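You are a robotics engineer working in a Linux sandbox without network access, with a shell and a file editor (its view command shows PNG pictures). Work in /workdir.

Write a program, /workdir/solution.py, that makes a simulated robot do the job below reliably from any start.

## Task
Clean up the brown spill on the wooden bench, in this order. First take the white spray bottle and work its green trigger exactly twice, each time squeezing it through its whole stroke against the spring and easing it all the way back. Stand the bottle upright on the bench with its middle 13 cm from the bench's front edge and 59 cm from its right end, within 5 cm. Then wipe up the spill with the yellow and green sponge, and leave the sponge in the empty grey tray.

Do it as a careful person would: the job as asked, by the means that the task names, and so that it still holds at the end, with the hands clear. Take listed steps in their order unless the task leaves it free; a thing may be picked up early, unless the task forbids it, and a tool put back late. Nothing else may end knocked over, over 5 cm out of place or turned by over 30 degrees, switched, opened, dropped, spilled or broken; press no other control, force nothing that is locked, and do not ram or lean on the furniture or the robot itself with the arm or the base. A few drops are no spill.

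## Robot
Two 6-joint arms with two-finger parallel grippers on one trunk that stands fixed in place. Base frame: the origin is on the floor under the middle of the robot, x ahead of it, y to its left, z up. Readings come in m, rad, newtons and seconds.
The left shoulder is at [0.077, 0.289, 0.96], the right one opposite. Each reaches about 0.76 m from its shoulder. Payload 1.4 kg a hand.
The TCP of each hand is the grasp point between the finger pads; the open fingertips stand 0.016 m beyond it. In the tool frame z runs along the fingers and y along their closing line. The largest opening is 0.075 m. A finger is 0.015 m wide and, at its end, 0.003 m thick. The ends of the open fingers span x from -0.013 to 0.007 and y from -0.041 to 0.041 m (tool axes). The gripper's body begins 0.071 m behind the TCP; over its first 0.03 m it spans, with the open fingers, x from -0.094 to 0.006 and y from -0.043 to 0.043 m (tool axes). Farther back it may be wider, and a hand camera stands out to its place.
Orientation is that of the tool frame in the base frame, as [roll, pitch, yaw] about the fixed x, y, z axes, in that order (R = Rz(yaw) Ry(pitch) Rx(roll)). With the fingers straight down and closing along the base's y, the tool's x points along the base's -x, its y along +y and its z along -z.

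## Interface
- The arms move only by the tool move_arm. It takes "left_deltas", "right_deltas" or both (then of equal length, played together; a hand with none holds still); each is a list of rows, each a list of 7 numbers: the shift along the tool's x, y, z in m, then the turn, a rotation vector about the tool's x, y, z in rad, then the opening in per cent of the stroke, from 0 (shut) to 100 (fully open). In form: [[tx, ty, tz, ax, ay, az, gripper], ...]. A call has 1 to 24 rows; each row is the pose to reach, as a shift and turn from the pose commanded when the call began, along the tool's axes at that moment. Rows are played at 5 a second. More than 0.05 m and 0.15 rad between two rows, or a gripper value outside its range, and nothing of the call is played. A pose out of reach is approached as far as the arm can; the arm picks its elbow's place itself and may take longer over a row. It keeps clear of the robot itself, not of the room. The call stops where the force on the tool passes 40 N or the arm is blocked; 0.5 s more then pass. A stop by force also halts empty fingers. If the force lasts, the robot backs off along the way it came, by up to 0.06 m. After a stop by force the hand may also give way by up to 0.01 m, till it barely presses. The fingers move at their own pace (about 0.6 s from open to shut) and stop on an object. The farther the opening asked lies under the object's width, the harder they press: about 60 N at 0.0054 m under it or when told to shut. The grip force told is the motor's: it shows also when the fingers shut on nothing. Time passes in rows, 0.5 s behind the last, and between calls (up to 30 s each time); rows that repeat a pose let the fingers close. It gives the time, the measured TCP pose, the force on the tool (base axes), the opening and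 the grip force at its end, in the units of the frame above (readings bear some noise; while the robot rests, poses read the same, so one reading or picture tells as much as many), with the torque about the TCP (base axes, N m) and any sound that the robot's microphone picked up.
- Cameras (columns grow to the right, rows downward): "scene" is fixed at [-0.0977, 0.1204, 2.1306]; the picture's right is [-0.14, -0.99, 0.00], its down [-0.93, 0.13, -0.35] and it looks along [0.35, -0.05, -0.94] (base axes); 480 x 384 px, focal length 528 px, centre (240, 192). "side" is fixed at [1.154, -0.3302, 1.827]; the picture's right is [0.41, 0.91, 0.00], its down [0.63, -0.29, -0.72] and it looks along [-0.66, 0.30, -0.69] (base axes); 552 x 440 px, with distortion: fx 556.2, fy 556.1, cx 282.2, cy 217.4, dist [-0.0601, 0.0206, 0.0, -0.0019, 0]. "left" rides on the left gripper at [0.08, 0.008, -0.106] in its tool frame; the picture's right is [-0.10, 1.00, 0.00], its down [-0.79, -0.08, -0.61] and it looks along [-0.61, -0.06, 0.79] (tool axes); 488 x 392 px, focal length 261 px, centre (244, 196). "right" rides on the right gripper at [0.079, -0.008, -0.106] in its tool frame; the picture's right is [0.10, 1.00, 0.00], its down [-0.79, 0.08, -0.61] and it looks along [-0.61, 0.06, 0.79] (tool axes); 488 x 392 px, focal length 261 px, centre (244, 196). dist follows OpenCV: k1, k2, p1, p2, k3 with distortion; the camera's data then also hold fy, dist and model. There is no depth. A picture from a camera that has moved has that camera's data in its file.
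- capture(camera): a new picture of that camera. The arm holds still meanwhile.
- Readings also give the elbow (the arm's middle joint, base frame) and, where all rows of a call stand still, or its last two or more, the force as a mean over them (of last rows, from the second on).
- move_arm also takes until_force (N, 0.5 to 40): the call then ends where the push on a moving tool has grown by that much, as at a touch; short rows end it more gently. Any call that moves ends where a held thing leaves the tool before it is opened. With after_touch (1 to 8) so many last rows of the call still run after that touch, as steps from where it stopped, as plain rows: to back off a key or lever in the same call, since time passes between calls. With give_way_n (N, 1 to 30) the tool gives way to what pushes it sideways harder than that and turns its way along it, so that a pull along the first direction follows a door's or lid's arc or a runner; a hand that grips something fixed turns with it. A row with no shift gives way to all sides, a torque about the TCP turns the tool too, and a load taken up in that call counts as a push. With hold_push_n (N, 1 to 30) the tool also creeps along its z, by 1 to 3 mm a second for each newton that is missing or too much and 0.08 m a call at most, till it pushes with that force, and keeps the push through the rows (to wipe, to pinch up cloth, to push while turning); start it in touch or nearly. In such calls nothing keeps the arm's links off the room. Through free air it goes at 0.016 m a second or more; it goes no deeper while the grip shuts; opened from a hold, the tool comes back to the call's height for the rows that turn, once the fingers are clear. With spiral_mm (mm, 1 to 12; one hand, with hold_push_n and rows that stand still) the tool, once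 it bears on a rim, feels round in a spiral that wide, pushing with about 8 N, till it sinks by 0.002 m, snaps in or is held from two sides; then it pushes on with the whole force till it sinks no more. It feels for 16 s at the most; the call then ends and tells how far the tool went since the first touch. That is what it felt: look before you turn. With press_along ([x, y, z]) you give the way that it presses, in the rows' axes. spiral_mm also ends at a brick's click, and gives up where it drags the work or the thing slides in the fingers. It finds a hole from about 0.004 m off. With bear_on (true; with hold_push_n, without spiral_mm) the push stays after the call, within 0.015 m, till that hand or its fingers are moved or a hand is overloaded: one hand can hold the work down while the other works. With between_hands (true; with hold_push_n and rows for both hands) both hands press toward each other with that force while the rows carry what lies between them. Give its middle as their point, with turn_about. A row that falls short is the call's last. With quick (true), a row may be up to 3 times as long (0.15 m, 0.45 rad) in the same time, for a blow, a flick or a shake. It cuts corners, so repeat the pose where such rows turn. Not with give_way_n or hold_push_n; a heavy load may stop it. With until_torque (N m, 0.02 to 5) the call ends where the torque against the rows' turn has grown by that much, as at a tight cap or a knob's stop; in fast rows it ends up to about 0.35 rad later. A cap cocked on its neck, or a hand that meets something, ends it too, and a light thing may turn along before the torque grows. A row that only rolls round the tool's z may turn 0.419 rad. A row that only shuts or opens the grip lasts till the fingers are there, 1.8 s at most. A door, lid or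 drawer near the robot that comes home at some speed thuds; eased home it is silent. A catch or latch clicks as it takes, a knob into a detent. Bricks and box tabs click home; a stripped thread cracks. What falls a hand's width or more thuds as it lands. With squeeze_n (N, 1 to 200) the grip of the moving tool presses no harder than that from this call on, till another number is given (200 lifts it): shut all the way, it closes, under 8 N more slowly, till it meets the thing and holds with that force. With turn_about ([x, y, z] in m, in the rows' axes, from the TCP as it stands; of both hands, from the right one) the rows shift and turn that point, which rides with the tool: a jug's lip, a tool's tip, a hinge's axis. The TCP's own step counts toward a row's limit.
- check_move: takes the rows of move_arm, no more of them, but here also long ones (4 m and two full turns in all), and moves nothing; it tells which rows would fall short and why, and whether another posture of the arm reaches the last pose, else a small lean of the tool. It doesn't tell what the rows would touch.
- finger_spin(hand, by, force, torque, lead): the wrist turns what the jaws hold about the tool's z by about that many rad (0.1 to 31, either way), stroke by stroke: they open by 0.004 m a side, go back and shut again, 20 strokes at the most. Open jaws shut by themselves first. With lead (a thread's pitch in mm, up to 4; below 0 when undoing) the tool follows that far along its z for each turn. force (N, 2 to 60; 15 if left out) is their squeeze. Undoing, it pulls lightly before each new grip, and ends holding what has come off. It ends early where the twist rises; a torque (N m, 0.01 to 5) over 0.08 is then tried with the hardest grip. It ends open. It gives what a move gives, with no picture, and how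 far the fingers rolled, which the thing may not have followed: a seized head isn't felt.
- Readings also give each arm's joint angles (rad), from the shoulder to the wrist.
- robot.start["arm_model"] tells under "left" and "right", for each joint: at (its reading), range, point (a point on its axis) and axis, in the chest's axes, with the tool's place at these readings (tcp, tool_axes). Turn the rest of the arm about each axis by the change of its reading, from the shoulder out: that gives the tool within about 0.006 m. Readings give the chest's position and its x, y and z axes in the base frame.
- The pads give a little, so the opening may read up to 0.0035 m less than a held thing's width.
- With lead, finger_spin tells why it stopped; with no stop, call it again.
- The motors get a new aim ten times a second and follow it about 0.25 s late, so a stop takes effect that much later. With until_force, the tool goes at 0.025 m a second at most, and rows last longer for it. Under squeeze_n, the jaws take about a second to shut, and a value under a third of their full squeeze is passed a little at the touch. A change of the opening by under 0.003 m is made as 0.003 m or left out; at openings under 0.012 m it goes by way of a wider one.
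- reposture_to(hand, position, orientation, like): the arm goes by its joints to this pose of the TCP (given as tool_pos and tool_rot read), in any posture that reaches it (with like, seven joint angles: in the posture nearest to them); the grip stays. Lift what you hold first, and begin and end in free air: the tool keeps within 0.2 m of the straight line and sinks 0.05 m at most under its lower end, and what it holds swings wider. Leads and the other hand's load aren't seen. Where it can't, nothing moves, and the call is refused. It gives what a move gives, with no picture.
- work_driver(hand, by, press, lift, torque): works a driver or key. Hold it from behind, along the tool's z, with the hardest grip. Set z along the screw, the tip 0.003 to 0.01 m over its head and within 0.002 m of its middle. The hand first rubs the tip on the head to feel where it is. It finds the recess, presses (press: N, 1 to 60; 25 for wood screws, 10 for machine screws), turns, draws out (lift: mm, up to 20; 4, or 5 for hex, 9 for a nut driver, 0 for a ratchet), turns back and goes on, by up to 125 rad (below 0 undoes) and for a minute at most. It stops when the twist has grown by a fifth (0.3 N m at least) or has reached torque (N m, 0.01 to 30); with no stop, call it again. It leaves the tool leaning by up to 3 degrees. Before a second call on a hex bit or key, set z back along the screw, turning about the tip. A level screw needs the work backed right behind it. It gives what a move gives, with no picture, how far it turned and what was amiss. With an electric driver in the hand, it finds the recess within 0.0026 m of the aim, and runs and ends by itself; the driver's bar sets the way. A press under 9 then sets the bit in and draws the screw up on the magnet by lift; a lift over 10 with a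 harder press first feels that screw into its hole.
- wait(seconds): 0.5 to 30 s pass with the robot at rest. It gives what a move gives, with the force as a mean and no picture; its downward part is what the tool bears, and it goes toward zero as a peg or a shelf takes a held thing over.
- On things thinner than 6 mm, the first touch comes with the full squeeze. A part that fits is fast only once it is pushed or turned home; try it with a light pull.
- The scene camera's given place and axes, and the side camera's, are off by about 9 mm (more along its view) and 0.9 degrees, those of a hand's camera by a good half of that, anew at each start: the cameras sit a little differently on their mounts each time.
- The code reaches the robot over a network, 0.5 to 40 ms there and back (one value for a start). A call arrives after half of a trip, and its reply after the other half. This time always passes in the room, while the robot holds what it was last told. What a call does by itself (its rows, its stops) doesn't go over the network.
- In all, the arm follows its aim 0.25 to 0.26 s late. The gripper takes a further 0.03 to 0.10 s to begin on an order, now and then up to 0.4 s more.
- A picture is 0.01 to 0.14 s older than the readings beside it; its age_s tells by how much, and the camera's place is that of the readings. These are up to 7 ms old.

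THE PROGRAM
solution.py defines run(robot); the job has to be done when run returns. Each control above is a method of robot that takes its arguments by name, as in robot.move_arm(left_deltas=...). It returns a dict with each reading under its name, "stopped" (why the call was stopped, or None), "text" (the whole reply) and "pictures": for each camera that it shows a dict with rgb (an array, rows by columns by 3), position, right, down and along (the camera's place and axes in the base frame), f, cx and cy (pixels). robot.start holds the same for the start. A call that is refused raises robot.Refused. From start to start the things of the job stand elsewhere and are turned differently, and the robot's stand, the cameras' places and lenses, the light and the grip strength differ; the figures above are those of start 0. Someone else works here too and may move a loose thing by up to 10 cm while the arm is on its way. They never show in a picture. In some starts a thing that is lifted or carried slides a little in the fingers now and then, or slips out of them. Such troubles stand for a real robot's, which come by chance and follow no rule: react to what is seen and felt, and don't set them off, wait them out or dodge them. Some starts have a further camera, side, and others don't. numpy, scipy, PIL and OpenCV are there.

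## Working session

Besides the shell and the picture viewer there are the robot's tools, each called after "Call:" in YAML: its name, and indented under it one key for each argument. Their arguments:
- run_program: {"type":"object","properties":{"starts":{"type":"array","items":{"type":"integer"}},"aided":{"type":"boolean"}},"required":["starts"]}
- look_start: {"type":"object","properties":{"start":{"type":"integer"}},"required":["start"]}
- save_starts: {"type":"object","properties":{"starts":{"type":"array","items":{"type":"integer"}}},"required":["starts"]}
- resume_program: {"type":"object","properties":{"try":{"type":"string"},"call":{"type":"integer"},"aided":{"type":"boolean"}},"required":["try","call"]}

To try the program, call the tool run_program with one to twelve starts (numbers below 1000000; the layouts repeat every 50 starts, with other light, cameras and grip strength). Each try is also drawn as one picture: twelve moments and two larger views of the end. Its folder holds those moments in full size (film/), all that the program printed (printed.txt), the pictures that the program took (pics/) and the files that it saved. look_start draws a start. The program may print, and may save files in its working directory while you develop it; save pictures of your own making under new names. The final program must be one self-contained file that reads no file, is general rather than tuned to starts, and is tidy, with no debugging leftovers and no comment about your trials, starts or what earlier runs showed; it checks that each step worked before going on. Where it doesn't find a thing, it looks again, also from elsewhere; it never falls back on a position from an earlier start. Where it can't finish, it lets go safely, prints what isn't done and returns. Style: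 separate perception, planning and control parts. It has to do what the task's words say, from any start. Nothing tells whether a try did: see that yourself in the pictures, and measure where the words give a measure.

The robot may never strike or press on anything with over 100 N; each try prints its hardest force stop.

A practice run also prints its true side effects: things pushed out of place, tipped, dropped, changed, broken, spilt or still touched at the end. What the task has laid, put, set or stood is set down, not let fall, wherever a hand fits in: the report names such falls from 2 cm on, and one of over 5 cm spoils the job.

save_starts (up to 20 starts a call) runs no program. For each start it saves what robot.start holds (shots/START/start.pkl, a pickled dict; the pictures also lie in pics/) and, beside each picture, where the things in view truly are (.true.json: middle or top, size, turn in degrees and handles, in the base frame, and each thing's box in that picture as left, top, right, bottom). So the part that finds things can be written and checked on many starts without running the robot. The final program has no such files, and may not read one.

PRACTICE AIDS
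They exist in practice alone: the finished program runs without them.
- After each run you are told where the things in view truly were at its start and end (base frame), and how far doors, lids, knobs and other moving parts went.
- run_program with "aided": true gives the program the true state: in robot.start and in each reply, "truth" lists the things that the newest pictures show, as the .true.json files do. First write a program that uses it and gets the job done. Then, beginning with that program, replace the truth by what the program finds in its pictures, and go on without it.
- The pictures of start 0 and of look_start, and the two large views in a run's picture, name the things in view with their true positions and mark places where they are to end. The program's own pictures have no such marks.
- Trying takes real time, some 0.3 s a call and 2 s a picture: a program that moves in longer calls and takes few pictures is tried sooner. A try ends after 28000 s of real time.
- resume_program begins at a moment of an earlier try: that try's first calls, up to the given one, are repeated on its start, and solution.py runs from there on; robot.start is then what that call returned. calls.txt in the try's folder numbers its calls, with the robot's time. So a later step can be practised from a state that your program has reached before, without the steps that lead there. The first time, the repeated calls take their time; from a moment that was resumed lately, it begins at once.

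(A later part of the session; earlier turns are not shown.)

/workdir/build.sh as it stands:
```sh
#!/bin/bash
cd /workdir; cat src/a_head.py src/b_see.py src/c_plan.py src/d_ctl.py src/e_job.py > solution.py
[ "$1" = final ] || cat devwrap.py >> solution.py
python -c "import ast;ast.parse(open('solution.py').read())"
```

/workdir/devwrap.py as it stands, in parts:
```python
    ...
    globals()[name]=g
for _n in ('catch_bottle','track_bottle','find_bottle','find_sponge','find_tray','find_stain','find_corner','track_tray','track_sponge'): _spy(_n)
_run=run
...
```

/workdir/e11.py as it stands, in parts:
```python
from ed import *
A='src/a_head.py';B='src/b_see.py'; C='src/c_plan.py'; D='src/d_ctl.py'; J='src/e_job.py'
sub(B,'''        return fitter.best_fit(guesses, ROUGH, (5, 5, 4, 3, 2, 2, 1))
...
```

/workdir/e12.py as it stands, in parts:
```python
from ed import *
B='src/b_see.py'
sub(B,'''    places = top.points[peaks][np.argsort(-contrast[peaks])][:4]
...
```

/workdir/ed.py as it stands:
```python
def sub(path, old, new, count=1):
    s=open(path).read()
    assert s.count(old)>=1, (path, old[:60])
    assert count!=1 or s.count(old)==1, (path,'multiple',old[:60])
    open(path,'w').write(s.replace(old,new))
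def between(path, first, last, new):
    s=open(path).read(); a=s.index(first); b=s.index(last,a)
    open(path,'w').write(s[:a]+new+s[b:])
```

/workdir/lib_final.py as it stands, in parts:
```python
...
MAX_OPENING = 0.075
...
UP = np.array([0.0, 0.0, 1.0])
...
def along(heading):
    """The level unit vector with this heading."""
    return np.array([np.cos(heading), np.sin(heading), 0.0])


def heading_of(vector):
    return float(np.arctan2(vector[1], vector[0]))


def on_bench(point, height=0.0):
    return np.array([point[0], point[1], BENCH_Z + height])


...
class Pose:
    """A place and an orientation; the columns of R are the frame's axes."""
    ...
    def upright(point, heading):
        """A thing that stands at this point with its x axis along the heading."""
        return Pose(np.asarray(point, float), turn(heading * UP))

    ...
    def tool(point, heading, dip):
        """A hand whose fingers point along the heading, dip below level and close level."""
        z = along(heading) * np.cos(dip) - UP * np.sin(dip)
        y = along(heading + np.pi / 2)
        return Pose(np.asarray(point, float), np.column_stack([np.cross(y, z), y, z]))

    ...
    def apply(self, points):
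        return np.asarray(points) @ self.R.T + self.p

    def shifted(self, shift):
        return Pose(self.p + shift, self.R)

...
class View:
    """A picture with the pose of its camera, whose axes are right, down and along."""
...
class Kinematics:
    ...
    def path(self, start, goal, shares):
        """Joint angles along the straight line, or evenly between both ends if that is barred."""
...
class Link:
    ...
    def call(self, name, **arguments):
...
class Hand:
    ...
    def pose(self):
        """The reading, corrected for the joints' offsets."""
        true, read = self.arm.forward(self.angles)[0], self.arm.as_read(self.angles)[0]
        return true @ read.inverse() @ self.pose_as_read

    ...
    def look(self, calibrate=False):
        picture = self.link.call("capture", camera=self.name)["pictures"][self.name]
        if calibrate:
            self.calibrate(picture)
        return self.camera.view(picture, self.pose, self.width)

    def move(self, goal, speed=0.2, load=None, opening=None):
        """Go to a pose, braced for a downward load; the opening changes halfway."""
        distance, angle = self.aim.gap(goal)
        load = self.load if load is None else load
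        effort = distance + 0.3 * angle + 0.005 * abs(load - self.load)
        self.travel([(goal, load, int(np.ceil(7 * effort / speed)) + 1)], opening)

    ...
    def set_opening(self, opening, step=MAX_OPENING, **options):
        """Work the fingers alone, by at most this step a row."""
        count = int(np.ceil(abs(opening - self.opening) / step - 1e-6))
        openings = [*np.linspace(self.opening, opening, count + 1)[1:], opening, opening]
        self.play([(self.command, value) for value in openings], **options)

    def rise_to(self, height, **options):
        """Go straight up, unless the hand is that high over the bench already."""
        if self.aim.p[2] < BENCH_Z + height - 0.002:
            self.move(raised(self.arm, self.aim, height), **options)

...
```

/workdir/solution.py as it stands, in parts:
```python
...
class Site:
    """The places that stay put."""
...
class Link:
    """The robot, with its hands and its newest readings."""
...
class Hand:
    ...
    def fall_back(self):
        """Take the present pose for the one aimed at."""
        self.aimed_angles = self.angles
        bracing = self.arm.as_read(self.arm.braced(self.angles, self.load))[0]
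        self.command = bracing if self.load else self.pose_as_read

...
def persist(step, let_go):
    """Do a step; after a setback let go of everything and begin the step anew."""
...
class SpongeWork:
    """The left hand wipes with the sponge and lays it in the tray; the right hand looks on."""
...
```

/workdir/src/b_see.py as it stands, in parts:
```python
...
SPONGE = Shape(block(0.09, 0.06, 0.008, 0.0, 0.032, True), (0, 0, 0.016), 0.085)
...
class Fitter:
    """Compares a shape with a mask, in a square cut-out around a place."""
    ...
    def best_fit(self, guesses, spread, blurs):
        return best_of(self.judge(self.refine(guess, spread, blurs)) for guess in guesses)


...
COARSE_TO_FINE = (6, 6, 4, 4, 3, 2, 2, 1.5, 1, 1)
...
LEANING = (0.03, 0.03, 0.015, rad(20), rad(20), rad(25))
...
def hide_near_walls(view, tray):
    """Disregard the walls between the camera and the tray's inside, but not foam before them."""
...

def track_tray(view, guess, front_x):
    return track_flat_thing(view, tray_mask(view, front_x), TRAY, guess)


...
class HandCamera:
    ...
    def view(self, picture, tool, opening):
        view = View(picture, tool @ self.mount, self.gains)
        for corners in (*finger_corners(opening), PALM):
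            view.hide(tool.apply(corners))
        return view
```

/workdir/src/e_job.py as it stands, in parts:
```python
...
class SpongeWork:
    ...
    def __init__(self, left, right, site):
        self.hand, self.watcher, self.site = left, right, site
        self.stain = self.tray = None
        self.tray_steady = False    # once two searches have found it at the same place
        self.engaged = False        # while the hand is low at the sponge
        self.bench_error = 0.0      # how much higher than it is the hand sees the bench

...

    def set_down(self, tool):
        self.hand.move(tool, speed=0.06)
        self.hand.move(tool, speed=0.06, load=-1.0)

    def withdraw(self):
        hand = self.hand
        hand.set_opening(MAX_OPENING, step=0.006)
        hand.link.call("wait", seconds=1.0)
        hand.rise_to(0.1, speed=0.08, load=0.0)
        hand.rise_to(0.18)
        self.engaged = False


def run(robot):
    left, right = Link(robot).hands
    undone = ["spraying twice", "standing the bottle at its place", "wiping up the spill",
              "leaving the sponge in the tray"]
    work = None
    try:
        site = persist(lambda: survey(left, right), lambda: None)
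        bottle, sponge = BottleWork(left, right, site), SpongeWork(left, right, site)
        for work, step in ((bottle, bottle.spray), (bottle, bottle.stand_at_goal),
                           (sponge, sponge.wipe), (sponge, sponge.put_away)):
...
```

Call:
run_program:
  starts: [5,1,2,4,6,34,37,40]
  aided: true

```text
start 5: the program ran to its end; ended at 1540 s after 1075 calls; force stops 0; side effects: none; picture: runs/042_start5/film.png
truly, at the start (base frame, m): spray bottle trigger middle [0.58, -0.123, 0.945], turned to -0.0 degrees (shut 0.0, open 20.0); spray bottle middle [0.616, -0.12, 0.855], turned 5.0 degrees; bench front strip top [0.55, 0.1, 0.72], turned -90.0 degrees; sponge middle [0.517, 0.186, 0.736]; fittings tray middle [0.498, 0.448, 0.742], turned 153.0 degrees
truly, at the end (base frame, m): spray bottle trigger middle [0.58, -0.123, 0.945], turned to -0.0 degrees (shut 0.0, open 20.0); spray bottle middle [0.616, -0.12, 0.855], turned 5.0 degrees; bench front strip top [0.55, 0.1, 0.72], turned -90.0 degrees; sponge middle [0.564, 0.133, 0.736]; fittings tray middle [0.498, 0.448, 0.742], turned 153.0 degrees; padded batten middle [0.85, 0.095, 0.743], turned -91.0 degrees; screwdriver battery middle [0.771, 0.36, 0.741], turned 8.0 degrees; cordless screwdriver middle [0.761, 0.436, 0.741], turned 8.0 degrees; screwdriver reverse button middle [0.757, 0.458, 0.763], slid to -0.0 (shut 0.0, open 0.003); screwdriver forward button middle [0.754, 0.48, 0.763], slid to -0.0 (shut 0.0, open 0.003); left door panel middle [0.846, -0.175, 0.78], turned 1.0 degrees; screwdriver bit holder middle [0.747, 0.53, 0.741], turned to 0.0 degrees (shut 0.0, open 360.0)
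truly, parts that move: spray bottle trigger turns from 0 (shut) to 20 (open) degrees: -0 at the start, -0 to -0 on the way, -0 at the end; screwdriver reverse button slides from 0 (shut) to 3 (open) mm: -0 at the start, -0 to -0 on the way, -0 at the end; screwdriver forward button slides from 0 (shut) to 3 (open) mm: -0 at the start, -0 to -0 on the way, -0 at the end; screwdriver bit holder turns from 0 (shut) to 360 (open) degrees: 0 at the start, 0 to 0 on the way, 0 at the end
{'cycles': 45}

start 1: the program ran to its end; ended at 1582 s after 1085 calls; force stops 0; side effects: none; picture: runs/042_start1/film.png
truly, at the start (base frame, m): spray bottle trigger middle [0.59, -0.19, 0.945], turned to -0.0 degrees (shut 0.0, open 20.0); spray bottle middle [0.563, -0.214, 0.855], turned -139.0 degrees; bench front strip top [0.5, 0.0, 0.72], turned -90.0 degrees; sponge middle [0.521, 0.062, 0.736]; fittings tray middle [0.528, 0.36, 0.742], turned 64.0 degrees
truly, at the end (base frame, m): spray bottle trigger middle [0.59, -0.19, 0.945], turned to -0.0 degrees (shut 0.0, open 20.0); spray bottle middle [0.563, -0.214, 0.855], turned -139.0 degrees; bench front strip top [0.5, 0.0, 0.72], turned -90.0 degrees; sponge middle [0.504, 0.032, 0.736]; fittings tray middle [0.528, 0.36, 0.742], turned 64.0 degrees; padded batten middle [0.8, -0.005, 0.743], turned -91.0 degrees; screwdriver battery middle [0.721, 0.26, 0.741], turned 8.0 degrees; cordless screwdriver middle [0.711, 0.336, 0.741], turned 8.0 degrees; screwdriver reverse button middle [0.707, 0.358, 0.763], slid to -0.0 (shut 0.0, open 0.003); screwdriver forward button middle [0.704, 0.38, 0.763], slid to -0.0 (shut 0.0, open 0.003); left door panel middle [0.796, -0.275, 0.78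], turned 1.0 degrees; screwdriver bit holder middle [0.697, 0.43, 0.741], turned to 0.0 degrees (shut 0.0, open 360.0)
truly, parts that move: spray bottle trigger turns from 0 (shut) to 20 (open) degrees: -0 at the start, -0 to -0 on the way, -0 at the end; screwdriver reverse button slides from 0 (shut) to 3 (open) mm: -0 at the start, -0 to -0 on the way, -0 at the end; screwdriver forward button slides from 0 (shut) to 3 (open) mm: -0 at the start, -0 to -0 on the way, -0 at the end; screwdriver bit holder turns from 0 (shut) to 360 (open) degrees: 0 at the start, 0 to 0 on the way, 0 at the end
{'cycles': 45}

start 2: the program ran to its end; ended at 1519 s after 1060 calls; force stops 0; side effects: none; picture: runs/042_start2/film.png
truly, at the start (base frame, m): spray bottle trigger middle [0.441, -0.16, 0.945], turned to -0.0 degrees (shut 0.0, open 20.0); spray bottle middle [0.431, -0.124, 0.855], turned 106.0 degrees; bench front strip top [0.5, 0.1, 0.72], turned -90.0 degrees; sponge middle [0.409, 0.168, 0.736]; fittings tray middle [0.505, 0.352, 0.742], turned -43.0 degrees
truly, at the end (base frame, m): spray bottle trigger middle [0.441, -0.16, 0.945], turned to -0.0 degrees (shut 0.0, open 20.0); spray bottle middle [0.431, -0.124, 0.855], turned 106.0 degrees; bench front strip top [0.5, 0.1, 0.72], turned -90.0 degrees; sponge middle [0.496, 0.125, 0.736]; fittings tray middle [0.505, 0.352, 0.742], turned -43.0 degrees; padded batten middle [0.8, 0.095, 0.743], turned -91.0 degrees; screwdriver battery middle [0.721, 0.36, 0.741], turned 8.0 degrees; cordless screwdriver middle [0.71, 0.436, 0.741], turned 8.0 degrees; screwdriver reverse button middle [0.707, 0.459, 0.763], slid to -0.0 (shut 0.0, open 0.003); screwdriver forward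 button middle [0.704, 0.48, 0.763], slid to -0.0 (shut 0.0, open 0.003); left door panel middle [0.796, -0.175, 0.78], turned 1.0 degrees
truly, parts that move: spray bottle trigger turns from 0 (shut) to 20 (open) degrees: -0 at the start, -0 to -0 on the way, -0 at the end; screwdriver reverse button slides from 0 (shut) to 3 (open) mm: -0 at the start, -0 to -0 on the way, -0 at the end; screwdriver forward button slides from 0 (shut) to 3 (open) mm: -0 at the start, -0 to -0 on the way, -0 at the end; screwdriver bit holder turns from 0 (shut) to 360 (open) degrees: 0 at the start, 0 to 0 on the way, 0 at the end
{'cycles': 45}

start 4: the program ran to its end; ended at 1556 s after 1075 calls; force stops 0; side effects: none; picture: runs/042_start4/film.png
truly, at the start (base frame, m): spray bottle trigger middle [0.586, -0.101, 0.945], turned to -0.0 degrees (shut 0.0, open 20.0); spray bottle middle [0.554, -0.12, 0.855], turned -150.0 degrees; bench front strip top [0.5, 0.1, 0.72], turned -90.0 degrees; sponge middle [0.412, 0.192, 0.736]; fittings tray middle [0.538, 0.422, 0.742], turned -73.0 degrees
truly, at the end (base frame, m): spray bottle trigger middle [0.586, -0.101, 0.945], turned to -0.0 degrees (shut 0.0, open 20.0); spray bottle middle [0.554, -0.12, 0.855], turned -150.0 degrees; bench front strip top [0.5, 0.1, 0.72], turned -90.0 degrees; sponge middle [0.506, 0.12, 0.736]; fittings tray middle [0.538, 0.422, 0.742], turned -73.0 degrees; padded batten middle [0.8, 0.095, 0.743], turned -91.0 degrees; screwdriver battery middle [0.721, 0.36, 0.741], turned 8.0 degrees; cordless screwdriver middle [0.711, 0.436, 0.741], turned 8.0 degrees; screwdriver reverse button middle [0.707, 0.458, 0.763], slid to -0.0 (shut 0.0, open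 0.003); screwdriver forward button middle [0.704, 0.48, 0.763], slid to -0.0 (shut 0.0, open 0.003); left door panel middle [0.796, -0.175, 0.78], turned 1.0 degrees
truly, parts that move: spray bottle trigger turns from 0 (shut) to 20 (open) degrees: -0 at the start, -0 to -0 on the way, -0 at the end; screwdriver reverse button slides from 0 (shut) to 3 (open) mm: -0 at the start, -0 to -0 on the way, -0 at the end; screwdriver forward button slides from 0 (shut) to 3 (open) mm: -0 at the start, -0 to -0 on the way, -0 at the end; screwdriver bit holder turns from 0 (shut) to 360 (open) degrees: 0 at the start, 0 to 0 on the way, 0 at the end
{'cycles': 45}

start 6: the program ran to its end; ended at 1528 s after 1058 calls; force stops 0; side effects: none; picture: runs/042_start6/film.png
truly, at the start (base frame, m): spray bottle trigger middle [0.509, -0.151, 0.945], turned to -0.0 degrees (shut 0.0, open 20.0); spray bottle middle [0.507, -0.115, 0.855], turned 93.0 degrees; bench front strip top [0.55, 0.05, 0.72], turned -90.0 degrees; sponge middle [0.563, 0.111, 0.736]; fittings tray middle [0.615, 0.383, 0.742], turned -31.0 degrees
truly, at the end (base frame, m): spray bottle trigger middle [0.509, -0.151, 0.945], turned to -0.0 degrees (shut 0.0, open 20.0); spray bottle middle [0.507, -0.115, 0.855], turned 93.0 degrees; bench front strip top [0.55, 0.05, 0.72], turned -90.0 degrees; sponge middle [0.543, 0.068, 0.736]; fittings tray middle [0.615, 0.383, 0.742], turned -31.0 degrees; padded batten middle [0.85, 0.045, 0.743], turned -91.0 degrees; screwdriver battery middle [0.771, 0.31, 0.741], turned 8.0 degrees; cordless screwdriver middle [0.761, 0.386, 0.741], turned 8.0 degrees; screwdriver reverse button middle [0.757, 0.408, 0.763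], slid to -0.0 (shut 0.0, open 0.003); screwdriver forward button middle [0.754, 0.43, 0.763], slid to -0.0 (shut 0.0, open 0.003); left door panel middle [0.846, -0.225, 0.78], turned 1.0 degrees
truly, parts that move: spray bottle trigger turns from 0 (shut) to 20 (open) degrees: -0 at the start, -0 to -0 on the way, -0 at the end; screwdriver reverse button slides from 0 (shut) to 3 (open) mm: -0 at the start, -0 to -0 on the way, -0 at the end; screwdriver forward button slides from 0 (shut) to 3 (open) mm: -0 at the start, -0 to -0 on the way, -0 at the end; screwdriver bit holder turns from 0 (shut) to 360 (open) degrees: 0 at the start, 0 to 0 on the way, 0 at the end
{'cycles': 45}

start 34: the program ran to its end; ended at 1524 s after 1051 calls; force stops 0; side effects: none; picture: runs/042_start34/film.png
truly, at the start (base frame, m): spray bottle trigger middle [0.529, -0.148, 0.945], turned to -0.0 degrees (shut 0.0, open 20.0); spray bottle middle [0.558, -0.171, 0.855], turned -38.0 degrees; bench front strip top [0.5, 0.05, 0.72], turned -90.0 degrees; sponge middle [0.459, 0.137, 0.736]; fittings tray middle [0.454, 0.331, 0.742], turned -73.0 degrees
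truly, at the end (base frame, m): spray bottle trigger middle [0.529, -0.148, 0.945], turned to -0.0 degrees (shut 0.0, open 20.0); spray bottle middle [0.558, -0.171, 0.855], turned -38.0 degrees; bench front strip top [0.5, 0.05, 0.72], turned -90.0 degrees; sponge middle [0.508, 0.074, 0.736]; fittings tray middle [0.454, 0.331, 0.742], turned -73.0 degrees; padded batten middle [0.8, 0.045, 0.743], turned -91.0 degrees; screwdriver battery middle [0.721, 0.31, 0.741], turned 8.0 degrees; cordless screwdriver middle [0.711, 0.386, 0.741], turned 8.0 degrees; screwdriver reverse button middle [0.707, 0.408, 0.763], slid to -0.0 (shut 0.0, open 0.003); screwdriver forward button middle [0.704, 0.43, 0.763], slid to -0.0 (shut 0.0, open 0.003); left door panel middle [0.796, -0.225, 0.78], turned 1.0 degrees
truly, parts that move: spray bottle trigger turns from 0 (shut) to 20 (open) degrees: -0 at the start, -0 to -0 on the way, -0 at the end; screwdriver reverse button slides from 0 (shut) to 3 (open) mm: -0 at the start, -0 to -0 on the way, -0 at the end; screwdriver forward button slides from 0 (shut) to 3 (open) mm: -0 at the start, -0 to -0 on the way, -0 at the end; screwdriver bit holder turns from 0 (shut) to 360 (open) degrees: 0 at the start, 0 to 0 on the way, 0 at the end
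{'cycles': 45}

start 37: the program ran to its end; ended at 1487 s after 985 calls; force stops 0; side effects: none; picture: runs/042_start37/film.png
truly, at the start (base frame, m): spray bottle trigger middle [0.442, -0.129, 0.945], turned to -0.0 degrees (shut 0.0, open 20.0); spray bottle middle [0.467, -0.102, 0.855], turned 47.0 degrees; bench front strip top [0.5, 0.1, 0.72], turned -90.0 degrees; sponge middle [0.499, 0.195, 0.736]; fittings tray middle [0.545, 0.397, 0.742], turned 35.0 degrees; screwdriver battery middle [0.721, 0.36, 0.741], turned 8.0 degrees
truly, at the end (base frame, m): spray bottle trigger middle [0.442, -0.129, 0.945], turned to -0.0 degrees (shut 0.0, open 20.0); spray bottle middle [0.467, -0.102, 0.855], turned 47.0 degrees; bench front strip top [0.5, 0.1, 0.72], turned -90.0 degrees; sponge middle [0.5, 0.118, 0.736]; fittings tray middle [0.545, 0.397, 0.742], turned 35.0 degrees; padded batten middle [0.8, 0.095, 0.743], turned -91.0 degrees; screwdriver battery middle [0.721, 0.36, 0.741], turned 8.0 degrees; cordless screwdriver middle [0.71, 0.436, 0.741], turned 8.0 degrees; screwdriver reverse button middle [0.707, 0.459, 0.763], slid to -0.0 (shut 0.0, open 0.003); screwdriver forward button middle [0.704, 0.48, 0.763], slid to -0.0 (shut 0.0, open 0.003); left door panel middle [0.796, -0.175, 0.78], turned 1.0 degrees
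truly, parts that move: spray bottle trigger turns from 0 (shut) to 20 (open) degrees: -0 at the start, -0 to -0 on the way, -0 at the end; screwdriver reverse button slides from 0 (shut) to 3 (open) mm: -0 at the start, -0 to -0 on the way, -0 at the end; screwdriver forward button slides from 0 (shut) to 3 (open) mm: -0 at the start, -0 to -0 on the way, -0 at the end; screwdriver bit holder turns from 0 (shut) to 360 (open) degrees: 0 at the start, 0 to 0 on the way, 0 at the end
{'cycles': 45}

start 40: the program ran to its end; ended at 1591 s after 1084 calls; force stops 0; side effects: none; picture: runs/042_start40/film.png
truly, at the start (base frame, m): spray bottle trigger middle [0.495, -0.19, 0.945], turned to -0.0 degrees (shut 0.0, open 20.0); spray bottle middle [0.508, -0.155, 0.855], turned 69.0 degrees; bench front strip top [0.5, 0.05, 0.72], turned -90.0 degrees; sponge middle [0.417, 0.137, 0.736]; fittings tray middle [0.493, 0.325, 0.742], turned 173.0 degrees
truly, at the end (base frame, m): spray bottle trigger middle [0.495, -0.19, 0.945], turned to -0.0 degrees (shut 0.0, open 20.0); spray bottle middle [0.508, -0.155, 0.855], turned 69.0 degrees; bench front strip top [0.5, 0.05, 0.72], turned -90.0 degrees; sponge middle [0.516, 0.073, 0.736]; fittings tray middle [0.493, 0.325, 0.742], turned 173.0 degrees; padded batten middle [0.8, 0.045, 0.743], turned -91.0 degrees; screwdriver battery middle [0.721, 0.31, 0.741], turned 8.0 degrees; cordless screwdriver middle [0.711, 0.386, 0.741], turned 8.0 degrees; screwdriver reverse button middle [0.707, 0.408, 0.763], slid to -0.0 (shut 0.0, open 0.003); screwdriver forward button middle [0.704, 0.43, 0.763], slid to -0.0 (shut 0.0, open 0.003); left door panel middle [0.796, -0.225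, 0.78], turned 1.0 degrees; screwdriver bit holder middle [0.697, 0.48, 0.741], turned to 0.0 degrees (shut 0.0, open 360.0)
truly, parts that move: spray bottle trigger turns from 0 (shut) to 20 (open) degrees: -0 at the start, -0 to -0 on the way, -0 at the end; screwdriver reverse button slides from 0 (shut) to 3 (open) mm: -0 at the start, -0 to -0 on the way, -0 at the end; screwdriver forward button slides from 0 (shut) to 3 (open) mm: -0 at the start, -0 to -0 on the way, -0 at the end; screwdriver bit holder turns from 0 (shut) to 360 (open) degrees: 0 at the start, 0 to 0 on the way, 0 at the end
{'cycles': 45}
```

```bash
cd /workdir; python - <<'E'
from ed import *
sub('src/b_see.py','''def track_tray(view, guess, front_x):''','''def sponge_clings(view, tool, tray):
    """Whether the sponge hangs at the fingers of a hand that has just risen from it."""
    hide_near_walls(view, tray)
    guesses = [Pose.upright(tool.p - drop * UP, heading_of(tool.R[:, 2])) for drop in (0.04, 0.08)]
    fitter = Fitter(view, view.foam, SPONGE, tool.p - 0.04 * UP)
    found = fitter.best_fit(guesses, LEANING, (8, 8) + COARSE_TO_FINE)
    return found.overlap > 0.8 and tool.p[2] - found.pose.apply(SPONGE.centre)[2] < 0.045


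def track_tray(view, guess, front_x):''')
between('src/e_job.py','    def set_down(self, tool):','        self.engaged = False\n','''    def set_down(self, tool):
        """Lay the sponge down and let go; foam that clings to a fingertip is slid off it."""
        hand = self.hand
        hand.move(tool, speed=0.06)
        hand.move(tool, speed=0.06, load=-1.0)
        hand.set_opening(MAX_OPENING, step=0.006)
        hand.link.call("wait", seconds=1.0)
        for slide in (0.02, -0.02, 0.03, -0.03):
            hand.rise_to(0.1, speed=0.08, load=0.0)
            if not sponge_clings(hand.look(), hand.pose, self.tray):
                return
            print("The sponge clings to a finger.")
            hand.move(tool, speed=0.06)
            hand.move(tool.shifted(slide * along(heading_of(tool.R[:, 2]))), speed=0.06)

    def withdraw(self):
        hand = self.hand
        if hand.opening < MAX_OPENING:
            hand.set_opening(MAX_OPENING, step=0.006)
        hand.rise_to(0.1, speed=0.08, load=0.0)
        hand.rise_to(0.18)
''')
E
sed -n '/def set_down/,/^def run/p' src/e_job.py; cat ed.py; cat lib.py | head -20
```

```text
    def set_down(self, tool):
        """Lay the sponge down and let go; foam that clings to a fingertip is slid off it."""
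        hand = self.hand
        hand.move(tool, speed=0.06)
        hand.move(tool, speed=0.06, load=-1.0)
        hand.set_opening(MAX_OPENING, step=0.006)
        hand.link.call("wait", seconds=1.0)
        for slide in (0.02, -0.02, 0.03, -0.03):
            hand.rise_to(0.1, speed=0.08, load=0.0)
            if not sponge_clings(hand.look(), hand.pose, self.tray):
                return
            print("The sponge clings to a finger.")
            hand.move(tool, speed=0.06)
            hand.move(tool.shifted(slide * along(heading_of(tool.R[:, 2]))), speed=0.06)

    def withdraw(self):
        hand = self.hand
        if hand.opening < MAX_OPENING:
            hand.set_opening(MAX_OPENING, step=0.006)
        hand.rise_to(0.1, speed=0.08, load=0.0)
        hand.rise_to(0.18)
        self.engaged = False


def run(robot):
def sub(path, old, new, count=1):
    s=open(path).read()
    assert s.count(old)>=1, (path, old[:60])
    assert count!=1 or s.count(old)==1, (path,'multiple',old[:60])
    open(path,'w').write(s.replace(old,new))
def between(path, first, last, new):
    s=open(path).read(); a=s.index(first); b=s.index(last,a)
    open(path,'w').write(s[:a]+new+s[b:])
import pickle,glob,time,sys,os
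src=''.join(open('/workdir/src/'+f).read() for f in ['a_head.py','b_see.py','c_plan.py','d_ctl.py'])
exec(compile(src,'all_src','exec'))
np.set_printoptions(suppress=True,precision=4,linewidth=200)
def tool_of(rd,h):
    return Pose(np.array(rd[h+'_tool_pos']),Rotation.from_euler('xyz',rd[h+'_tool_rot']).as_matrix())
TW=[]
def views(run):
    """yield (index, hand, view, truth-dict, tool)"""
    log=pickle.load(open(run+'/log.pkl','rb')); st=log[0][2]; rd=st
    cams={h:HandCamera(st['pictures'][h],tool_of(st,h)) for h in ('left','right')}
    for h in cams: cams[h].calibrate(st['pictures'][h],tool_of(st,h))
    truth={}
    for n,k,r in log:
        for t in r.get('truth') or []: truth.setdefault(t['name'],t)
    out=[]
    for i,(n,k,r) in enumerate(log):
        if 'left_tool_pos' in r: rd=r
        for t in r.get('truth') or []: truth[t['name']]=t
        if n=='capture' and k['camera'] in cams:
```

```bash
cd /workdir; sed -i "s/'track_tray','track_sponge')/'track_tray','track_sponge','sponge_clings')/" devwrap.py; ./build.sh; cat > t45.py <<'E'
from lib import *
far=Pose.upright(np.array([5.,5.,0.72]),0)
def measure(view,tool,tray):
    hide_near_walls(view, tray)
    guesses = [Pose.upright(tool.p - drop * UP, heading_of(tool.R[:, 2])) for drop in (0.04, 0.08)]
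    fitter = Fitter(view, view.foam, SPONGE, tool.p - 0.04 * UP)
    found = fitter.best_fit(guesses, LEANING, (8, 8) + COARSE_TO_FINE)
    return round(float(found.overlap),2), round(float(tool.p[2] - found.pose.apply(SPONGE.centre)[2]),3)
def unview(p,R,rgb,clear,f,c):
    V=View({'rgb':rgb,'f':f,'cx':c[0]+.5,'cy':c[1]+.5},Pose(p,R)); V.clear=clear.astype(np.float32); return V
for run in sys.argv[1:]:
    if os.path.exists(run+'/saved.pkl'):
        out=[]
        for h,p,R,rgb,clear,f,c,tp,tR,s in pickle.load(open(run+'/saved.pkl','rb'))[:3]:
            out.append(measure(unview(p,R,rgb,clear,f,c),Pose(tp,tR),Pose.upright(on_bench(tp+(0,.4,0)),0)))
        print(run,out)
    else:
        print(run,[(i,o,measure(unview(*a[0][1:]),Pose(*a[1][1:]),Pose(*a[2][1:]))) for i,name,a,o in pickle.load(open(run+'/notes.pkl','rb')) if name=='sponge_clings'])
E
python t45.py runs/042_*
```

```text
runs/042_start1 [(0.97, 0.064), (0.97, 0.063), (0.97, 0.067)]
runs/042_start2 [(0.97, 0.061), (0.97, 0.061), (0.97, 0.061)]
runs/042_start34 [(0.97, 0.066), (0.97, 0.067), (0.97, 0.069)]
runs/042_start37 [(0.97, 0.068), (0.97, 0.068), (0.97, 0.066)]
runs/042_start4 [(0.97, 0.067), (0.97, 0.067), (0.97, 0.066)]
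runs/042_start40 [(0.97, 0.07), (0.97, 0.068), (0.97, 0.068)]
runs/042_start5 [(0.97, 0.057), (0.97, 0.058), (0.97, 0.056)]
runs/042_start6 [(0.97, 0.064), (0.97, 0.064), (0.97, 0.063)]
```

Call:
run_program:
  starts: [205]

```text
start 205: the program ran to its end; ended at 357 s after 189 calls; force stops 0; side effects: none; picture: runs/043_start205/film.png
truly, at the start (base frame, m): spray bottle trigger middle [0.58, -0.123, 0.945], turned to -0.0 degrees (shut 0.0, open 20.0); spray bottle middle [0.616, -0.12, 0.855], turned 5.0 degrees; bench front strip top [0.55, 0.1, 0.72], turned -90.0 degrees; sponge middle [0.517, 0.186, 0.736]; fittings tray middle [0.498, 0.448, 0.742], turned 153.0 degrees
truly, at the end (base frame, m): spray bottle trigger middle [0.575, -0.206, 0.945], turned to -0.0 degrees (shut 0.0, open 20.0); spray bottle middle [0.539, -0.213, 0.855], turned -170.0 degrees; bench front strip top [0.55, 0.1, 0.72], turned -90.0 degrees; sponge middle [0.499, 0.457, 0.74]; fittings tray middle [0.496, 0.448, 0.742], turned 153.0 degrees
truly, parts that move: spray bottle trigger turns from 0 (shut) to 20 (open) degrees: -0 at the start, -0 to 20 on the way, -0 at the end; screwdriver reverse button slides from 0 (shut) to 3 (open) mm: -0 at the start, -0 to -0 on the way, -0 at the end; screwdriver forward button slides from 0 (shut) to 3 (open) mm: -0 at the start, -0 to -0 on the way, -0 at the end; screwdriver bit holder turns from 0 (shut) to 360 (open) degrees: 0 at the start, 0 to 0 on the way, 0 at the end
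   #STOP 72
Setback: stopped in row 6 (right hand): the held thing left the tool.
The job is done.
```

```bash
cd /workdir; python t45.py runs/043_*; cat > probe4.py <<'E'

_first_run=_run
def _run(robot):
    log=_pickle.load(open('/workdir/runs/038_start205/log.pkl','rb')); notes=_pickle.load(open('/workdir/runs/038_start205/notes.pkl','rb'))
    now=robot.start; robot.start=log[0][2]
    link=Link(robot); left,right=link.hands
    link.readings=now
    for h in link.hands: h.fall_back()
    left.opening=0.0
    site=Site(0.42,-0.79,np.array([0.575,0.035,0.72]))
    W=SpongeWork(left,right,site); W.engaged=True
    t=[o for i,n,a,o in notes if n=='track_tray'][0]; W.tray=Pose.upright(on_bench(t[1]),Pose(t[1],t[2]).heading)
    W.set_down(left.aim); W.withdraw()
    persist(W.put_away,W.let_go); print('done')
E
python - <<'E'
import pickle,base64,zlib,numpy as np
log=pickle.load(open('/workdir/runs/038_start205/log.pkl','rb')); notes=pickle.load(open('/workdir/runs/038_start205/notes.pkl','rb'))
st=dict(log[0][2]); st['pictures']={k:v for k,v in st['pictures'].items() if k in('left','right')}
blob=base64.b64encode(zlib.compress(pickle.dumps(([('start',{},st)],[(i,n,None,o) for i,n,a,o in notes if n=='track_tray']))))
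s=open('/workdir/probe4.py').read().replace("log=_pickle.load(open('/workdir/runs/038_start205/log.pkl','rb')); notes=_pickle.load(open('/workdir/runs/038_start205/notes.pkl','rb'))",f"import base64,zlib; log,notes=_pickle.loads(zlib.decompress(base64.b64decode({blob!r})))")
open('/workdir/solution.py','a').write(s)
E
ls -la solution.py
```

```text
runs/043_start205 [(179, "<class 'numpy.bool'>", (0.99, 0.061))]
-rw-r--r-- 1 agent agent 1126454 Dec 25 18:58 solution.py
```

Call:
resume_program:
  try: "038_start205"
  call: 155

```text
start 205: the program ran to its end; ended at 353 s after 30 calls; force stops 0; side effects: none; picture: runs/044_start205/film.png
truly, at the start (base frame, m): spray bottle trigger middle [0.58, -0.123, 0.945], turned to -0.0 degrees (shut 0.0, open 20.0); spray bottle middle [0.616, -0.12, 0.855], turned 5.0 degrees; bench front strip top [0.55, 0.1, 0.72], turned -90.0 degrees; sponge middle [0.517, 0.186, 0.736]; fittings tray middle [0.498, 0.448, 0.742], turned 153.0 degrees
truly, at the end (base frame, m): spray bottle trigger middle [0.576, -0.206, 0.945], turned to -0.0 degrees (shut 0.0, open 20.0); spray bottle middle [0.54, -0.213, 0.855], turned -170.0 degrees; bench front strip top [0.55, 0.1, 0.72], turned -90.0 degrees; sponge middle [0.494, 0.451, 0.74]; fittings tray middle [0.492, 0.448, 0.742], turned 152.0 degrees
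truly, parts that move: spray bottle trigger turns from 0 (shut) to 20 (open) degrees: -0 at the start, -0 to -0 on the way, -0 at the end; screwdriver forward button slides from 0 (shut) to 3 (open) mm: -0 at the start, -0 to -0 on the way, -0 at the end; screwdriver reverse button slides from 0 (shut) to 3 (open) mm: -0 at the start, -0 to -0 on the way, -0 at the end; screwdriver bit holder turns from 0 (shut) to 360 (open) degrees: 0 at the start, 0 to 0 on the way, 0 at the end
The sponge clings to a finger.
The sponge clings to a finger.
done
```

```bash
cd /workdir; python t45.py runs/044_*; python - <<'E'
from ed import *
sub('src/e_job.py','for slide in (0.02, -0.02, 0.03, -0.03):','for slide in (-0.02, 0.02, -0.03, 0.03):')
E
./build.sh
```

```text
runs/044_start205 [(6, "<class 'numpy.bool'>", (0.97, 0.027)), (10, "<class 'numpy.bool'>", (0.97, 0.032)), (14, "<class 'numpy.bool'>", (0.99, 0.054))]
```

Call:
run_program:
  starts: [207,208,209,210,211,212,213,214,215,216,217,218]

```text
start 207: the program ran to its end; ended at 318 s after 166 calls; force stops 0; side effects: none; picture: runs/045_start207/film.png
truly, at the start (base frame, m): spray bottle trigger middle [0.446, -0.161, 0.945], turned to -0.0 degrees (shut 0.0, open 20.0); spray bottle middle [0.468, -0.132, 0.855], turned 52.0 degrees; bench front strip top [0.45, 0.05, 0.72], turned -90.0 degrees; sponge middle [0.386, 0.15, 0.736]; fittings tray middle [0.379, 0.283, 0.742], turned -92.0 degrees
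truly, at the end (base frame, m): spray bottle trigger middle [0.474, -0.257, 0.945], turned to -0.0 degrees (shut 0.0, open 20.0); spray bottle middle [0.438, -0.251, 0.855], turned 170.0 degrees; bench front strip top [0.45, 0.05, 0.72], turned -90.0 degrees; sponge middle [0.387, 0.282, 0.74]; fittings tray middle [0.379, 0.283, 0.742], turned -92.0 degrees
truly, parts that move: spray bottle trigger turns from 0 (shut) to 20 (open) degrees: -0 at the start, -0 to 20 on the way, -0 at the end; screwdriver reverse button slides from 0 (shut) to 3 (open) mm: -0 at the start, -0 to -0 on the way, -0 at the end; screwdriver forward button slides from 0 (shut) to 3 (open) mm: -0 at the start, -0 to -0 on the way, -0 at the end; screwdriver bit holder turns from 0 (shut) to 360 (open) degrees: 0 at the start, 0 to 0 on the way, 0 at the end
   #STOP 53
Setback: stopped in row 6 (right hand): the held thing left the tool.
The job is done.

start 208: the program ran to its end; ended at 244 s after 123 calls; force stops 0; side effects: none; picture: runs/045_start208/film.png
truly, at the start (base frame, m): spray bottle trigger middle [0.502, -0.129, 0.945], turned to -0.0 degrees (shut 0.0, open 20.0); spray bottle middle [0.493, -0.165, 0.855], turned -106.0 degrees; bench front strip top [0.45, 0.05, 0.72], turned -90.0 degrees; sponge middle [0.515, 0.137, 0.736]; fittings tray middle [0.43, 0.35, 0.742], turned 33.0 degrees
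truly, at the end (base frame, m): spray bottle trigger middle [0.474, -0.281, 0.945], turned to -0.0 degrees (shut 0.0, open 20.0); spray bottle middle [0.44, -0.269, 0.855], turned 161.0 degrees; bench front strip top [0.45, 0.05, 0.72], turned -90.0 degrees; sponge middle [0.43, 0.348, 0.74]; fittings tray middle [0.43, 0.35, 0.742], turned 33.0 degrees
truly, parts that move: spray bottle trigger turns from 0 (shut) to 20 (open) degrees: -0 at the start, -0 to 20 on the way, -0 at the end; screwdriver reverse button slides from 0 (shut) to 3 (open) mm: -0 at the start, -0 to -0 on the way, -0 at the end; screwdriver forward button slides from 0 (shut) to 3 (open) mm: -0 at the start, -0 to -0 on the way, -0 at the end; screwdriver bit holder turns from 0 (shut) to 360 (open) degrees: 0 at the start, 0 to 0 on the way, 0 at the end
The job is done.

start 209: the program ran to its end; ended at 288 s after 149 calls; force stops 0; side effects: none; picture: runs/045_start209/film.png
truly, at the start (base frame, m): spray bottle trigger middle [0.452, -0.101, 0.945], turned to -0.0 degrees (shut 0.0, open 20.0); spray bottle middle [0.483, -0.122, 0.855], turned -34.0 degrees; bench front strip top [0.55, 0.05, 0.72], turned -90.0 degrees; sponge middle [0.498, 0.17, 0.736]; fittings tray middle [0.562, 0.363, 0.742], turned 160.0 degrees
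truly, at the end (base frame, m): spray bottle trigger middle [0.559, -0.258, 0.945], turned to -0.0 degrees (shut 0.0, open 20.0); spray bottle middle [0.522, -0.258, 0.855], turned -180.0 degrees; bench front strip top [0.55, 0.05, 0.72], turned -90.0 degrees; sponge middle [0.559, 0.376, 0.74]; fittings tray middle [0.556, 0.363, 0.742], turned 159.0 degrees
truly, parts that move: spray bottle trigger turns from 0 (shut) to 20 (open) degrees: -0 at the start, -0 to 20 on the way, -0 at the end; screwdriver reverse button slides from 0 (shut) to 3 (open) mm: -0 at the start, -0 to -0 on the way, -0 at the end; screwdriver forward button slides from 0 (shut) to 3 (open) mm: -0 at the start, -0 to -0 on the way, -0 at the end; screwdriver bit holder turns from 0 (shut) to 360 (open) degrees: 0 at the start, 0 to 0 on the way, 0 at the end
The job is done.

start 210: the program ran to its end; ended at 285 s after 147 calls; force stops 0; side effects: none; picture: runs/045_start210/film.png
truly, at the start (base frame, m): spray bottle trigger middle [0.448, -0.172, 0.945], turned to -0.0 degrees (shut 0.0, open 20.0); spray bottle middle [0.432, -0.139, 0.855], turned 116.0 degrees; bench front strip top [0.5, 0.05, 0.72], turned -90.0 degrees; sponge middle [0.493, 0.149, 0.736]; fittings tray middle [0.507, 0.343, 0.742], turned -58.0 degrees
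truly, at the end (base frame, m): spray bottle trigger middle [0.524, -0.268, 0.945], turned to -0.0 degrees (shut 0.0, open 20.0); spray bottle middle [0.488, -0.261, 0.855], turned 170.0 degrees; bench front strip top [0.5, 0.05, 0.72], turned -90.0 degrees; sponge middle [0.514, 0.347, 0.74]; fittings tray middle [0.507, 0.343, 0.742], turned -58.0 degrees
truly, parts that move: spray bottle trigger turns from 0 (shut) to 20 (open) degrees: -0 at the start, -0 to 20 on the way, -0 at the end; screwdriver forward button slides from 0 (shut) to 3 (open) mm: -0 at the start, -0 to -0 on the way, -0 at the end; screwdriver reverse button slides from 0 (shut) to 3 (open) mm: -0 at the start, -0 to -0 on the way, -0 at the end; screwdriver bit holder turns from 0 (shut) to 360 (open) degrees: 0 at the start, 0 to 0 on the way, 0 at the end
The job is done.

start 211: the program ran to its end; ended at 263 s after 131 calls; force stops 0; side effects: none; picture: runs/045_start211/film.png
truly, at the start (base frame, m): spray bottle trigger middle [0.565, -0.208, 0.945], turned to -0.0 degrees (shut 0.0, open 20.0); spray bottle middle [0.528, -0.206, 0.855], turned 177.0 degrees; bench front strip top [0.5, 0.0, 0.72], turned -90.0 degrees; sponge middle [0.451, 0.126, 0.736]; fittings tray middle [0.579, 0.27, 0.742], turned 10.0 degrees
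truly, at the end (base frame, m): spray bottle trigger middle [0.531, -0.313, 0.945], turned to -0.0 degrees (shut 0.0, open 20.0); spray bottle middle [0.495, -0.307, 0.855], turned 171.0 degrees; bench front strip top [0.5, 0.0, 0.72], turned -90.0 degrees; sponge middle [0.567, 0.274, 0.74]; fittings tray middle [0.571, 0.271, 0.742], turned 13.0 degrees
truly, parts that move: spray bottle trigger turns from 0 (shut) to 20 (open) degrees: -0 at the start, -0 to 20 on the way, -0 at the end; screwdriver reverse button slides from 0 (shut) to 3 (open) mm: -0 at the start, -0 to -0 on the way, -0 at the end; screwdriver forward button slides from 0 (shut) to 3 (open) mm: -0 at the start, -0 to -0 on the way, -0 at the end; screwdriver bit holder turns from 0 (shut) to 360 (open) degrees: 0 at the start, 0 to 0 on the way, 0 at the end
The job is done.

start 212: the program ran to its end; ended at 336 s after 174 calls; force stops 0; side effects: none; picture: runs/045_start212/film.png
truly, at the start (base frame, m): spray bottle trigger middle [0.41, -0.169, 0.945], turned to -0.0 degrees (shut 0.0, open 20.0); spray bottle middle [0.446, -0.163, 0.855], turned 9.0 degrees; bench front strip top [0.5, 0.05, 0.72], turned -90.0 degrees; sponge middle [0.477, 0.162, 0.736]; fittings tray middle [0.43, 0.346, 0.742], turned 24.0 degrees
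truly, at the end (base frame, m): spray bottle trigger middle [0.528, -0.263, 0.945], turned to -0.0 degrees (shut 0.0, open 20.0); spray bottle middle [0.491, -0.257, 0.855], turned 171.0 degrees; bench front strip top [0.5, 0.05, 0.72], turned -90.0 degrees; sponge middle [0.429, 0.343, 0.74]; fittings tray middle [0.429, 0.346, 0.742], turned 25.0 degrees
truly, parts that move: spray bottle trigger turns from 0 (shut) to 20 (open) degrees: -0 at the start, -0 to 20 on the way, -0 at the end; screwdriver reverse button slides from 0 (shut) to 3 (open) mm: -0 at the start, -0 to -0 on the way, -0 at the end; screwdriver forward button slides from 0 (shut) to 3 (open) mm: -0 at the start, -0 to -0 on the way, -0 at the end; screwdriver bit holder turns from 0 (shut) to 360 (open) degrees: 0 at the start, 0 to 0 on the way, 0 at the end
The job is done.

start 213: the program ran to its end; ended at 235 s after 127 calls; force stops 0; side effects: none; picture: runs/045_start213/film.png
truly, at the start (base frame, m): spray bottle trigger middle [0.531, -0.044, 0.945], turned to -0.0 degrees (shut 0.0, open 20.0); spray bottle middle [0.506, -0.07, 0.855], turned -134.0 degrees; bench front strip top [0.5, 0.1, 0.72], turned -90.0 degrees; sponge middle [0.553, 0.183, 0.736]; fittings tray middle [0.494, 0.307, 0.742], turned -100.0 degrees
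truly, at the end (base frame, m): spray bottle trigger middle [0.525, -0.198, 0.945], turned to -0.0 degrees (shut 0.0, open 20.0); spray bottle middle [0.489, -0.204, 0.855], turned -170.0 degrees; bench front strip top [0.5, 0.1, 0.72], turned -90.0 degrees; sponge middle [0.5, 0.309, 0.74]; fittings tray middle [0.494, 0.307, 0.742], turned -100.0 degrees
truly, parts that move: spray bottle trigger turns from 0 (shut) to 20 (open) degrees: -0 at the start, -0 to 20 on the way, -0 at the end; screwdriver reverse button slides from 0 (shut) to 3 (open) mm: -0 at the start, -0 to -0 on the way, -0 at the end; screwdriver forward button slides from 0 (shut) to 3 (open) mm: -0 at the start, -0 to -0 on the way, -0 at the end; screwdriver bit holder turns from 0 (shut) to 360 (open) degrees: 0 at the start, 0 to 0 on the way, 0 at the end
The job is done.

start 214: the program ran to its end; ended at 372 s after 193 calls; force stops 0; side effects: none; picture: runs/045_start214/film.png
truly, at the start (base frame, m): spray bottle trigger middle [0.42, -0.165, 0.945], turned to -0.0 degrees (shut 0.0, open 20.0); spray bottle middle [0.455, -0.153, 0.855], turned 20.0 degrees; bench front strip top [0.5, 0.05, 0.72], turned -90.0 degrees; sponge middle [0.449, 0.143, 0.736]; fittings tray middle [0.478, 0.36, 0.742], turned -34.0 degrees
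truly, at the end (base frame, m): spray bottle trigger middle [0.515, -0.261, 0.945], turned to -0.0 degrees (shut 0.0, open 20.0); spray bottle middle [0.479, -0.255, 0.855], turned 171.0 degrees; bench front strip top [0.5, 0.05, 0.72], turned -90.0 degrees; sponge middle [0.478, 0.364, 0.74]; fittings tray middle [0.478, 0.36, 0.742], turned -34.0 degrees
truly, parts that move: spray bottle trigger turns from 0 (shut) to 20 (open) degrees: -0 at the start, -0 to 20 on the way, -0 at the end; screwdriver reverse button slides from 0 (shut) to 3 (open) mm: -0 at the start, -0 to -0 on the way, -0 at the end; screwdriver forward button slides from 0 (shut) to 3 (open) mm: -0 at the start, -0 to -0 on the way, -0 at the end; screwdriver bit holder turns from 0 (shut) to 360 (open) degrees: 0 at the start, 0 to 0 on the way, 0 at the end
   #STOP 101
Setback: stopped in row 14 (right hand): the held thing left the tool.
The job is done.

start 215: the program ran to its end; ended at 327 s after 180 calls; force stops 0; side effects: none; picture: runs/045_start215/film.png
truly, at the start (base frame, m): spray bottle trigger middle [0.422, -0.162, 0.945], turned to -0.0 degrees (shut 0.0, open 20.0); spray bottle middle [0.458, -0.166, 0.855], turned -6.0 degrees; bench front strip top [0.45, 0.0, 0.72], turned -90.0 degrees; sponge middle [0.506, 0.076, 0.736]; fittings tray middle [0.464, 0.335, 0.742], turned -88.0 degrees; screwdriver battery middle [0.671, 0.26, 0.741], turned 8.0 degrees
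truly, at the end (base frame, m): spray bottle trigger middle [0.481, -0.316, 0.945], turned to -0.0 degrees (shut 0.0, open 20.0); spray bottle middle [0.446, -0.304, 0.855], turned 161.0 degrees; bench front strip top [0.45, 0.0, 0.72], turned -90.0 degrees; sponge middle [0.473, 0.337, 0.74]; fittings tray middle [0.464, 0.335, 0.742], turned -88.0 degrees
truly, parts that move: spray bottle trigger turns from 0 (shut) to 20 (open) degrees: -0 at the start, -0 to 20 on the way, -0 at the end; screwdriver reverse button slides from 0 (shut) to 3 (open) mm: -0 at the start, -0 to -0 on the way, -0 at the end; screwdriver forward button slides from 0 (shut) to 3 (open) mm: -0 at the start, -0 to -0 on the way, -0 at the end; screwdriver bit holder turns from 0 (shut) to 360 (open) degrees: 0 at the start, 0 to 0 on the way, 0 at the end
The job is done.

start 216: the program ran to its end; ended at 272 s after 136 calls; force stops 0; side effects: none; picture: runs/045_start216/film.png
truly, at the start (base frame, m): spray bottle trigger middle [0.52, -0.117, 0.945], turned to -0.0 degrees (shut 0.0, open 20.0); spray bottle middle [0.484, -0.126, 0.855], turned -167.0 degrees; bench front strip top [0.45, 0.05, 0.72], turned -90.0 degrees; sponge middle [0.401, 0.116, 0.736]; fittings tray middle [0.47, 0.378, 0.742], turned 144.0 degrees; left door panel middle [0.746, -0.225, 0.78], turned 1.0 degrees
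truly, at the end (base frame, m): spray bottle trigger middle [0.468, -0.275, 0.945], turned to -0.0 degrees (shut 0.0, open 20.0); spray bottle middle [0.433, -0.263, 0.855], turned 161.0 degrees; bench front strip top [0.45, 0.05, 0.72], turned -90.0 degrees; sponge middle [0.473, 0.382, 0.74]; fittings tray middle [0.47, 0.378, 0.742], turned 144.0 degrees
truly, parts that move: spray bottle trigger turns from 0 (shut) to 20 (open) degrees: -0 at the start, -0 to 20 on the way, -0 at the end; screwdriver reverse button slides from 0 (shut) to 3 (open) mm: -0 at the start, -0 to -0 on the way, -0 at the end; screwdriver forward button slides from 0 (shut) to 3 (open) mm: -0 at the start, -0 to -0 on the way, -0 at the end; screwdriver bit holder turns from 0 (shut) to 360 (open) degrees: 0 at the start, 0 to 0 on the way, 0 at the end
The job is done.

start 217: the program ran to its end; ended at 244 s after 127 calls; force stops 0; side effects: none; picture: runs/045_start217/film.png
truly, at the start (base frame, m): spray bottle trigger middle [0.471, -0.161, 0.945], turned to -0.0 degrees (shut 0.0, open 20.0); spray bottle middle [0.435, -0.153, 0.855], turned 167.0 degrees; bench front strip top [0.5, 0.05, 0.72], turned -90.0 degrees; sponge middle [0.522, 0.162, 0.736]; fittings tray middle [0.486, 0.298, 0.742], turned 174.0 degrees
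truly, at the end (base frame, m): spray bottle trigger middle [0.517, -0.262, 0.945], turned to -0.0 degrees (shut 0.0, open 20.0); spray bottle middle [0.481, -0.257, 0.855], turned 171.0 degrees; bench front strip top [0.5, 0.05, 0.72], turned -90.0 degrees; sponge middle [0.479, 0.301, 0.74]; fittings tray middle [0.477, 0.299, 0.742], turned 175.0 degrees
truly, parts that move: spray bottle trigger turns from 0 (shut) to 20 (open) degrees: -0 at the start, -0 to 20 on the way, -0 at the end; screwdriver reverse button slides from 0 (shut) to 3 (open) mm: -0 at the start, -0 to -0 on the way, -0 at the end; screwdriver forward button slides from 0 (shut) to 3 (open) mm: -0 at the start, -0 to -0 on the way, -0 at the end; screwdriver bit holder turns from 0 (shut) to 360 (open) degrees: 0 at the start, 0 to 0 on the way, 0 at the end
The job is done.

start 218: the program ran to its end; ended at 579 s after 315 calls; force stops 1, the hardest at 40 N; side effects: none; picture: runs/045_start218/film.png
truly, at the start (base frame, m): spray bottle trigger middle [0.501, -0.095, 0.945], turned to -0.0 degrees (shut 0.0, open 20.0); spray bottle middle [0.464, -0.097, 0.855], turned -178.0 degrees; bench front strip top [0.55, 0.05, 0.72], turned -90.0 degrees; sponge middle [0.466, 0.101, 0.736]; fittings tray middle [0.552, 0.406, 0.742], turned 124.0 degrees
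truly, at the end (base frame, m): spray bottle trigger middle [0.569, -0.271, 0.945], turned to -0.0 degrees (shut 0.0, open 20.0); spray bottle middle [0.532, -0.272, 0.855], turned -179.0 degrees; bench front strip top [0.55, 0.05, 0.72], turned -90.0 degrees; sponge middle [0.553, 0.413, 0.74]; fittings tray middle [0.551, 0.406, 0.742], turned 124.0 degrees
truly, parts that move: spray bottle trigger turns from 0 (shut) to 20 (open) degrees: -0 at the start, -0 to 19.2 on the way, -0 at the end; screwdriver reverse button slides from 0 (shut) to 3 (open) mm: -0 at the start, -0 to -0 on the way, -0 at the end; screwdriver forward button slides from 0 (shut) to 3 (open) mm: -0 at the start, -0 to -0 on the way, -0 at the end; screwdriver bit holder turns from 0 (shut) to 360 (open) degrees: 0 at the start, 0 to 0 on the way, 0 at the end
   #STOP 105
Setback: stopped in row 8 (left hand): the held thing left the tool.
   #STOP 132
Setback: stopped in row 7 (left hand): the held thing left the tool.
Setback: the sponge is not in the hand.
Setback: the sponge is not in the hand.
   #STOP 227
Setback: stopped in row 3 (left hand): the force on the tool passed its limit at 40 N (the readings are from after the stop).
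   #STOP 255
Setback: stopped in row 8 (left hand): the held thing left the tool.
The job is done.
```

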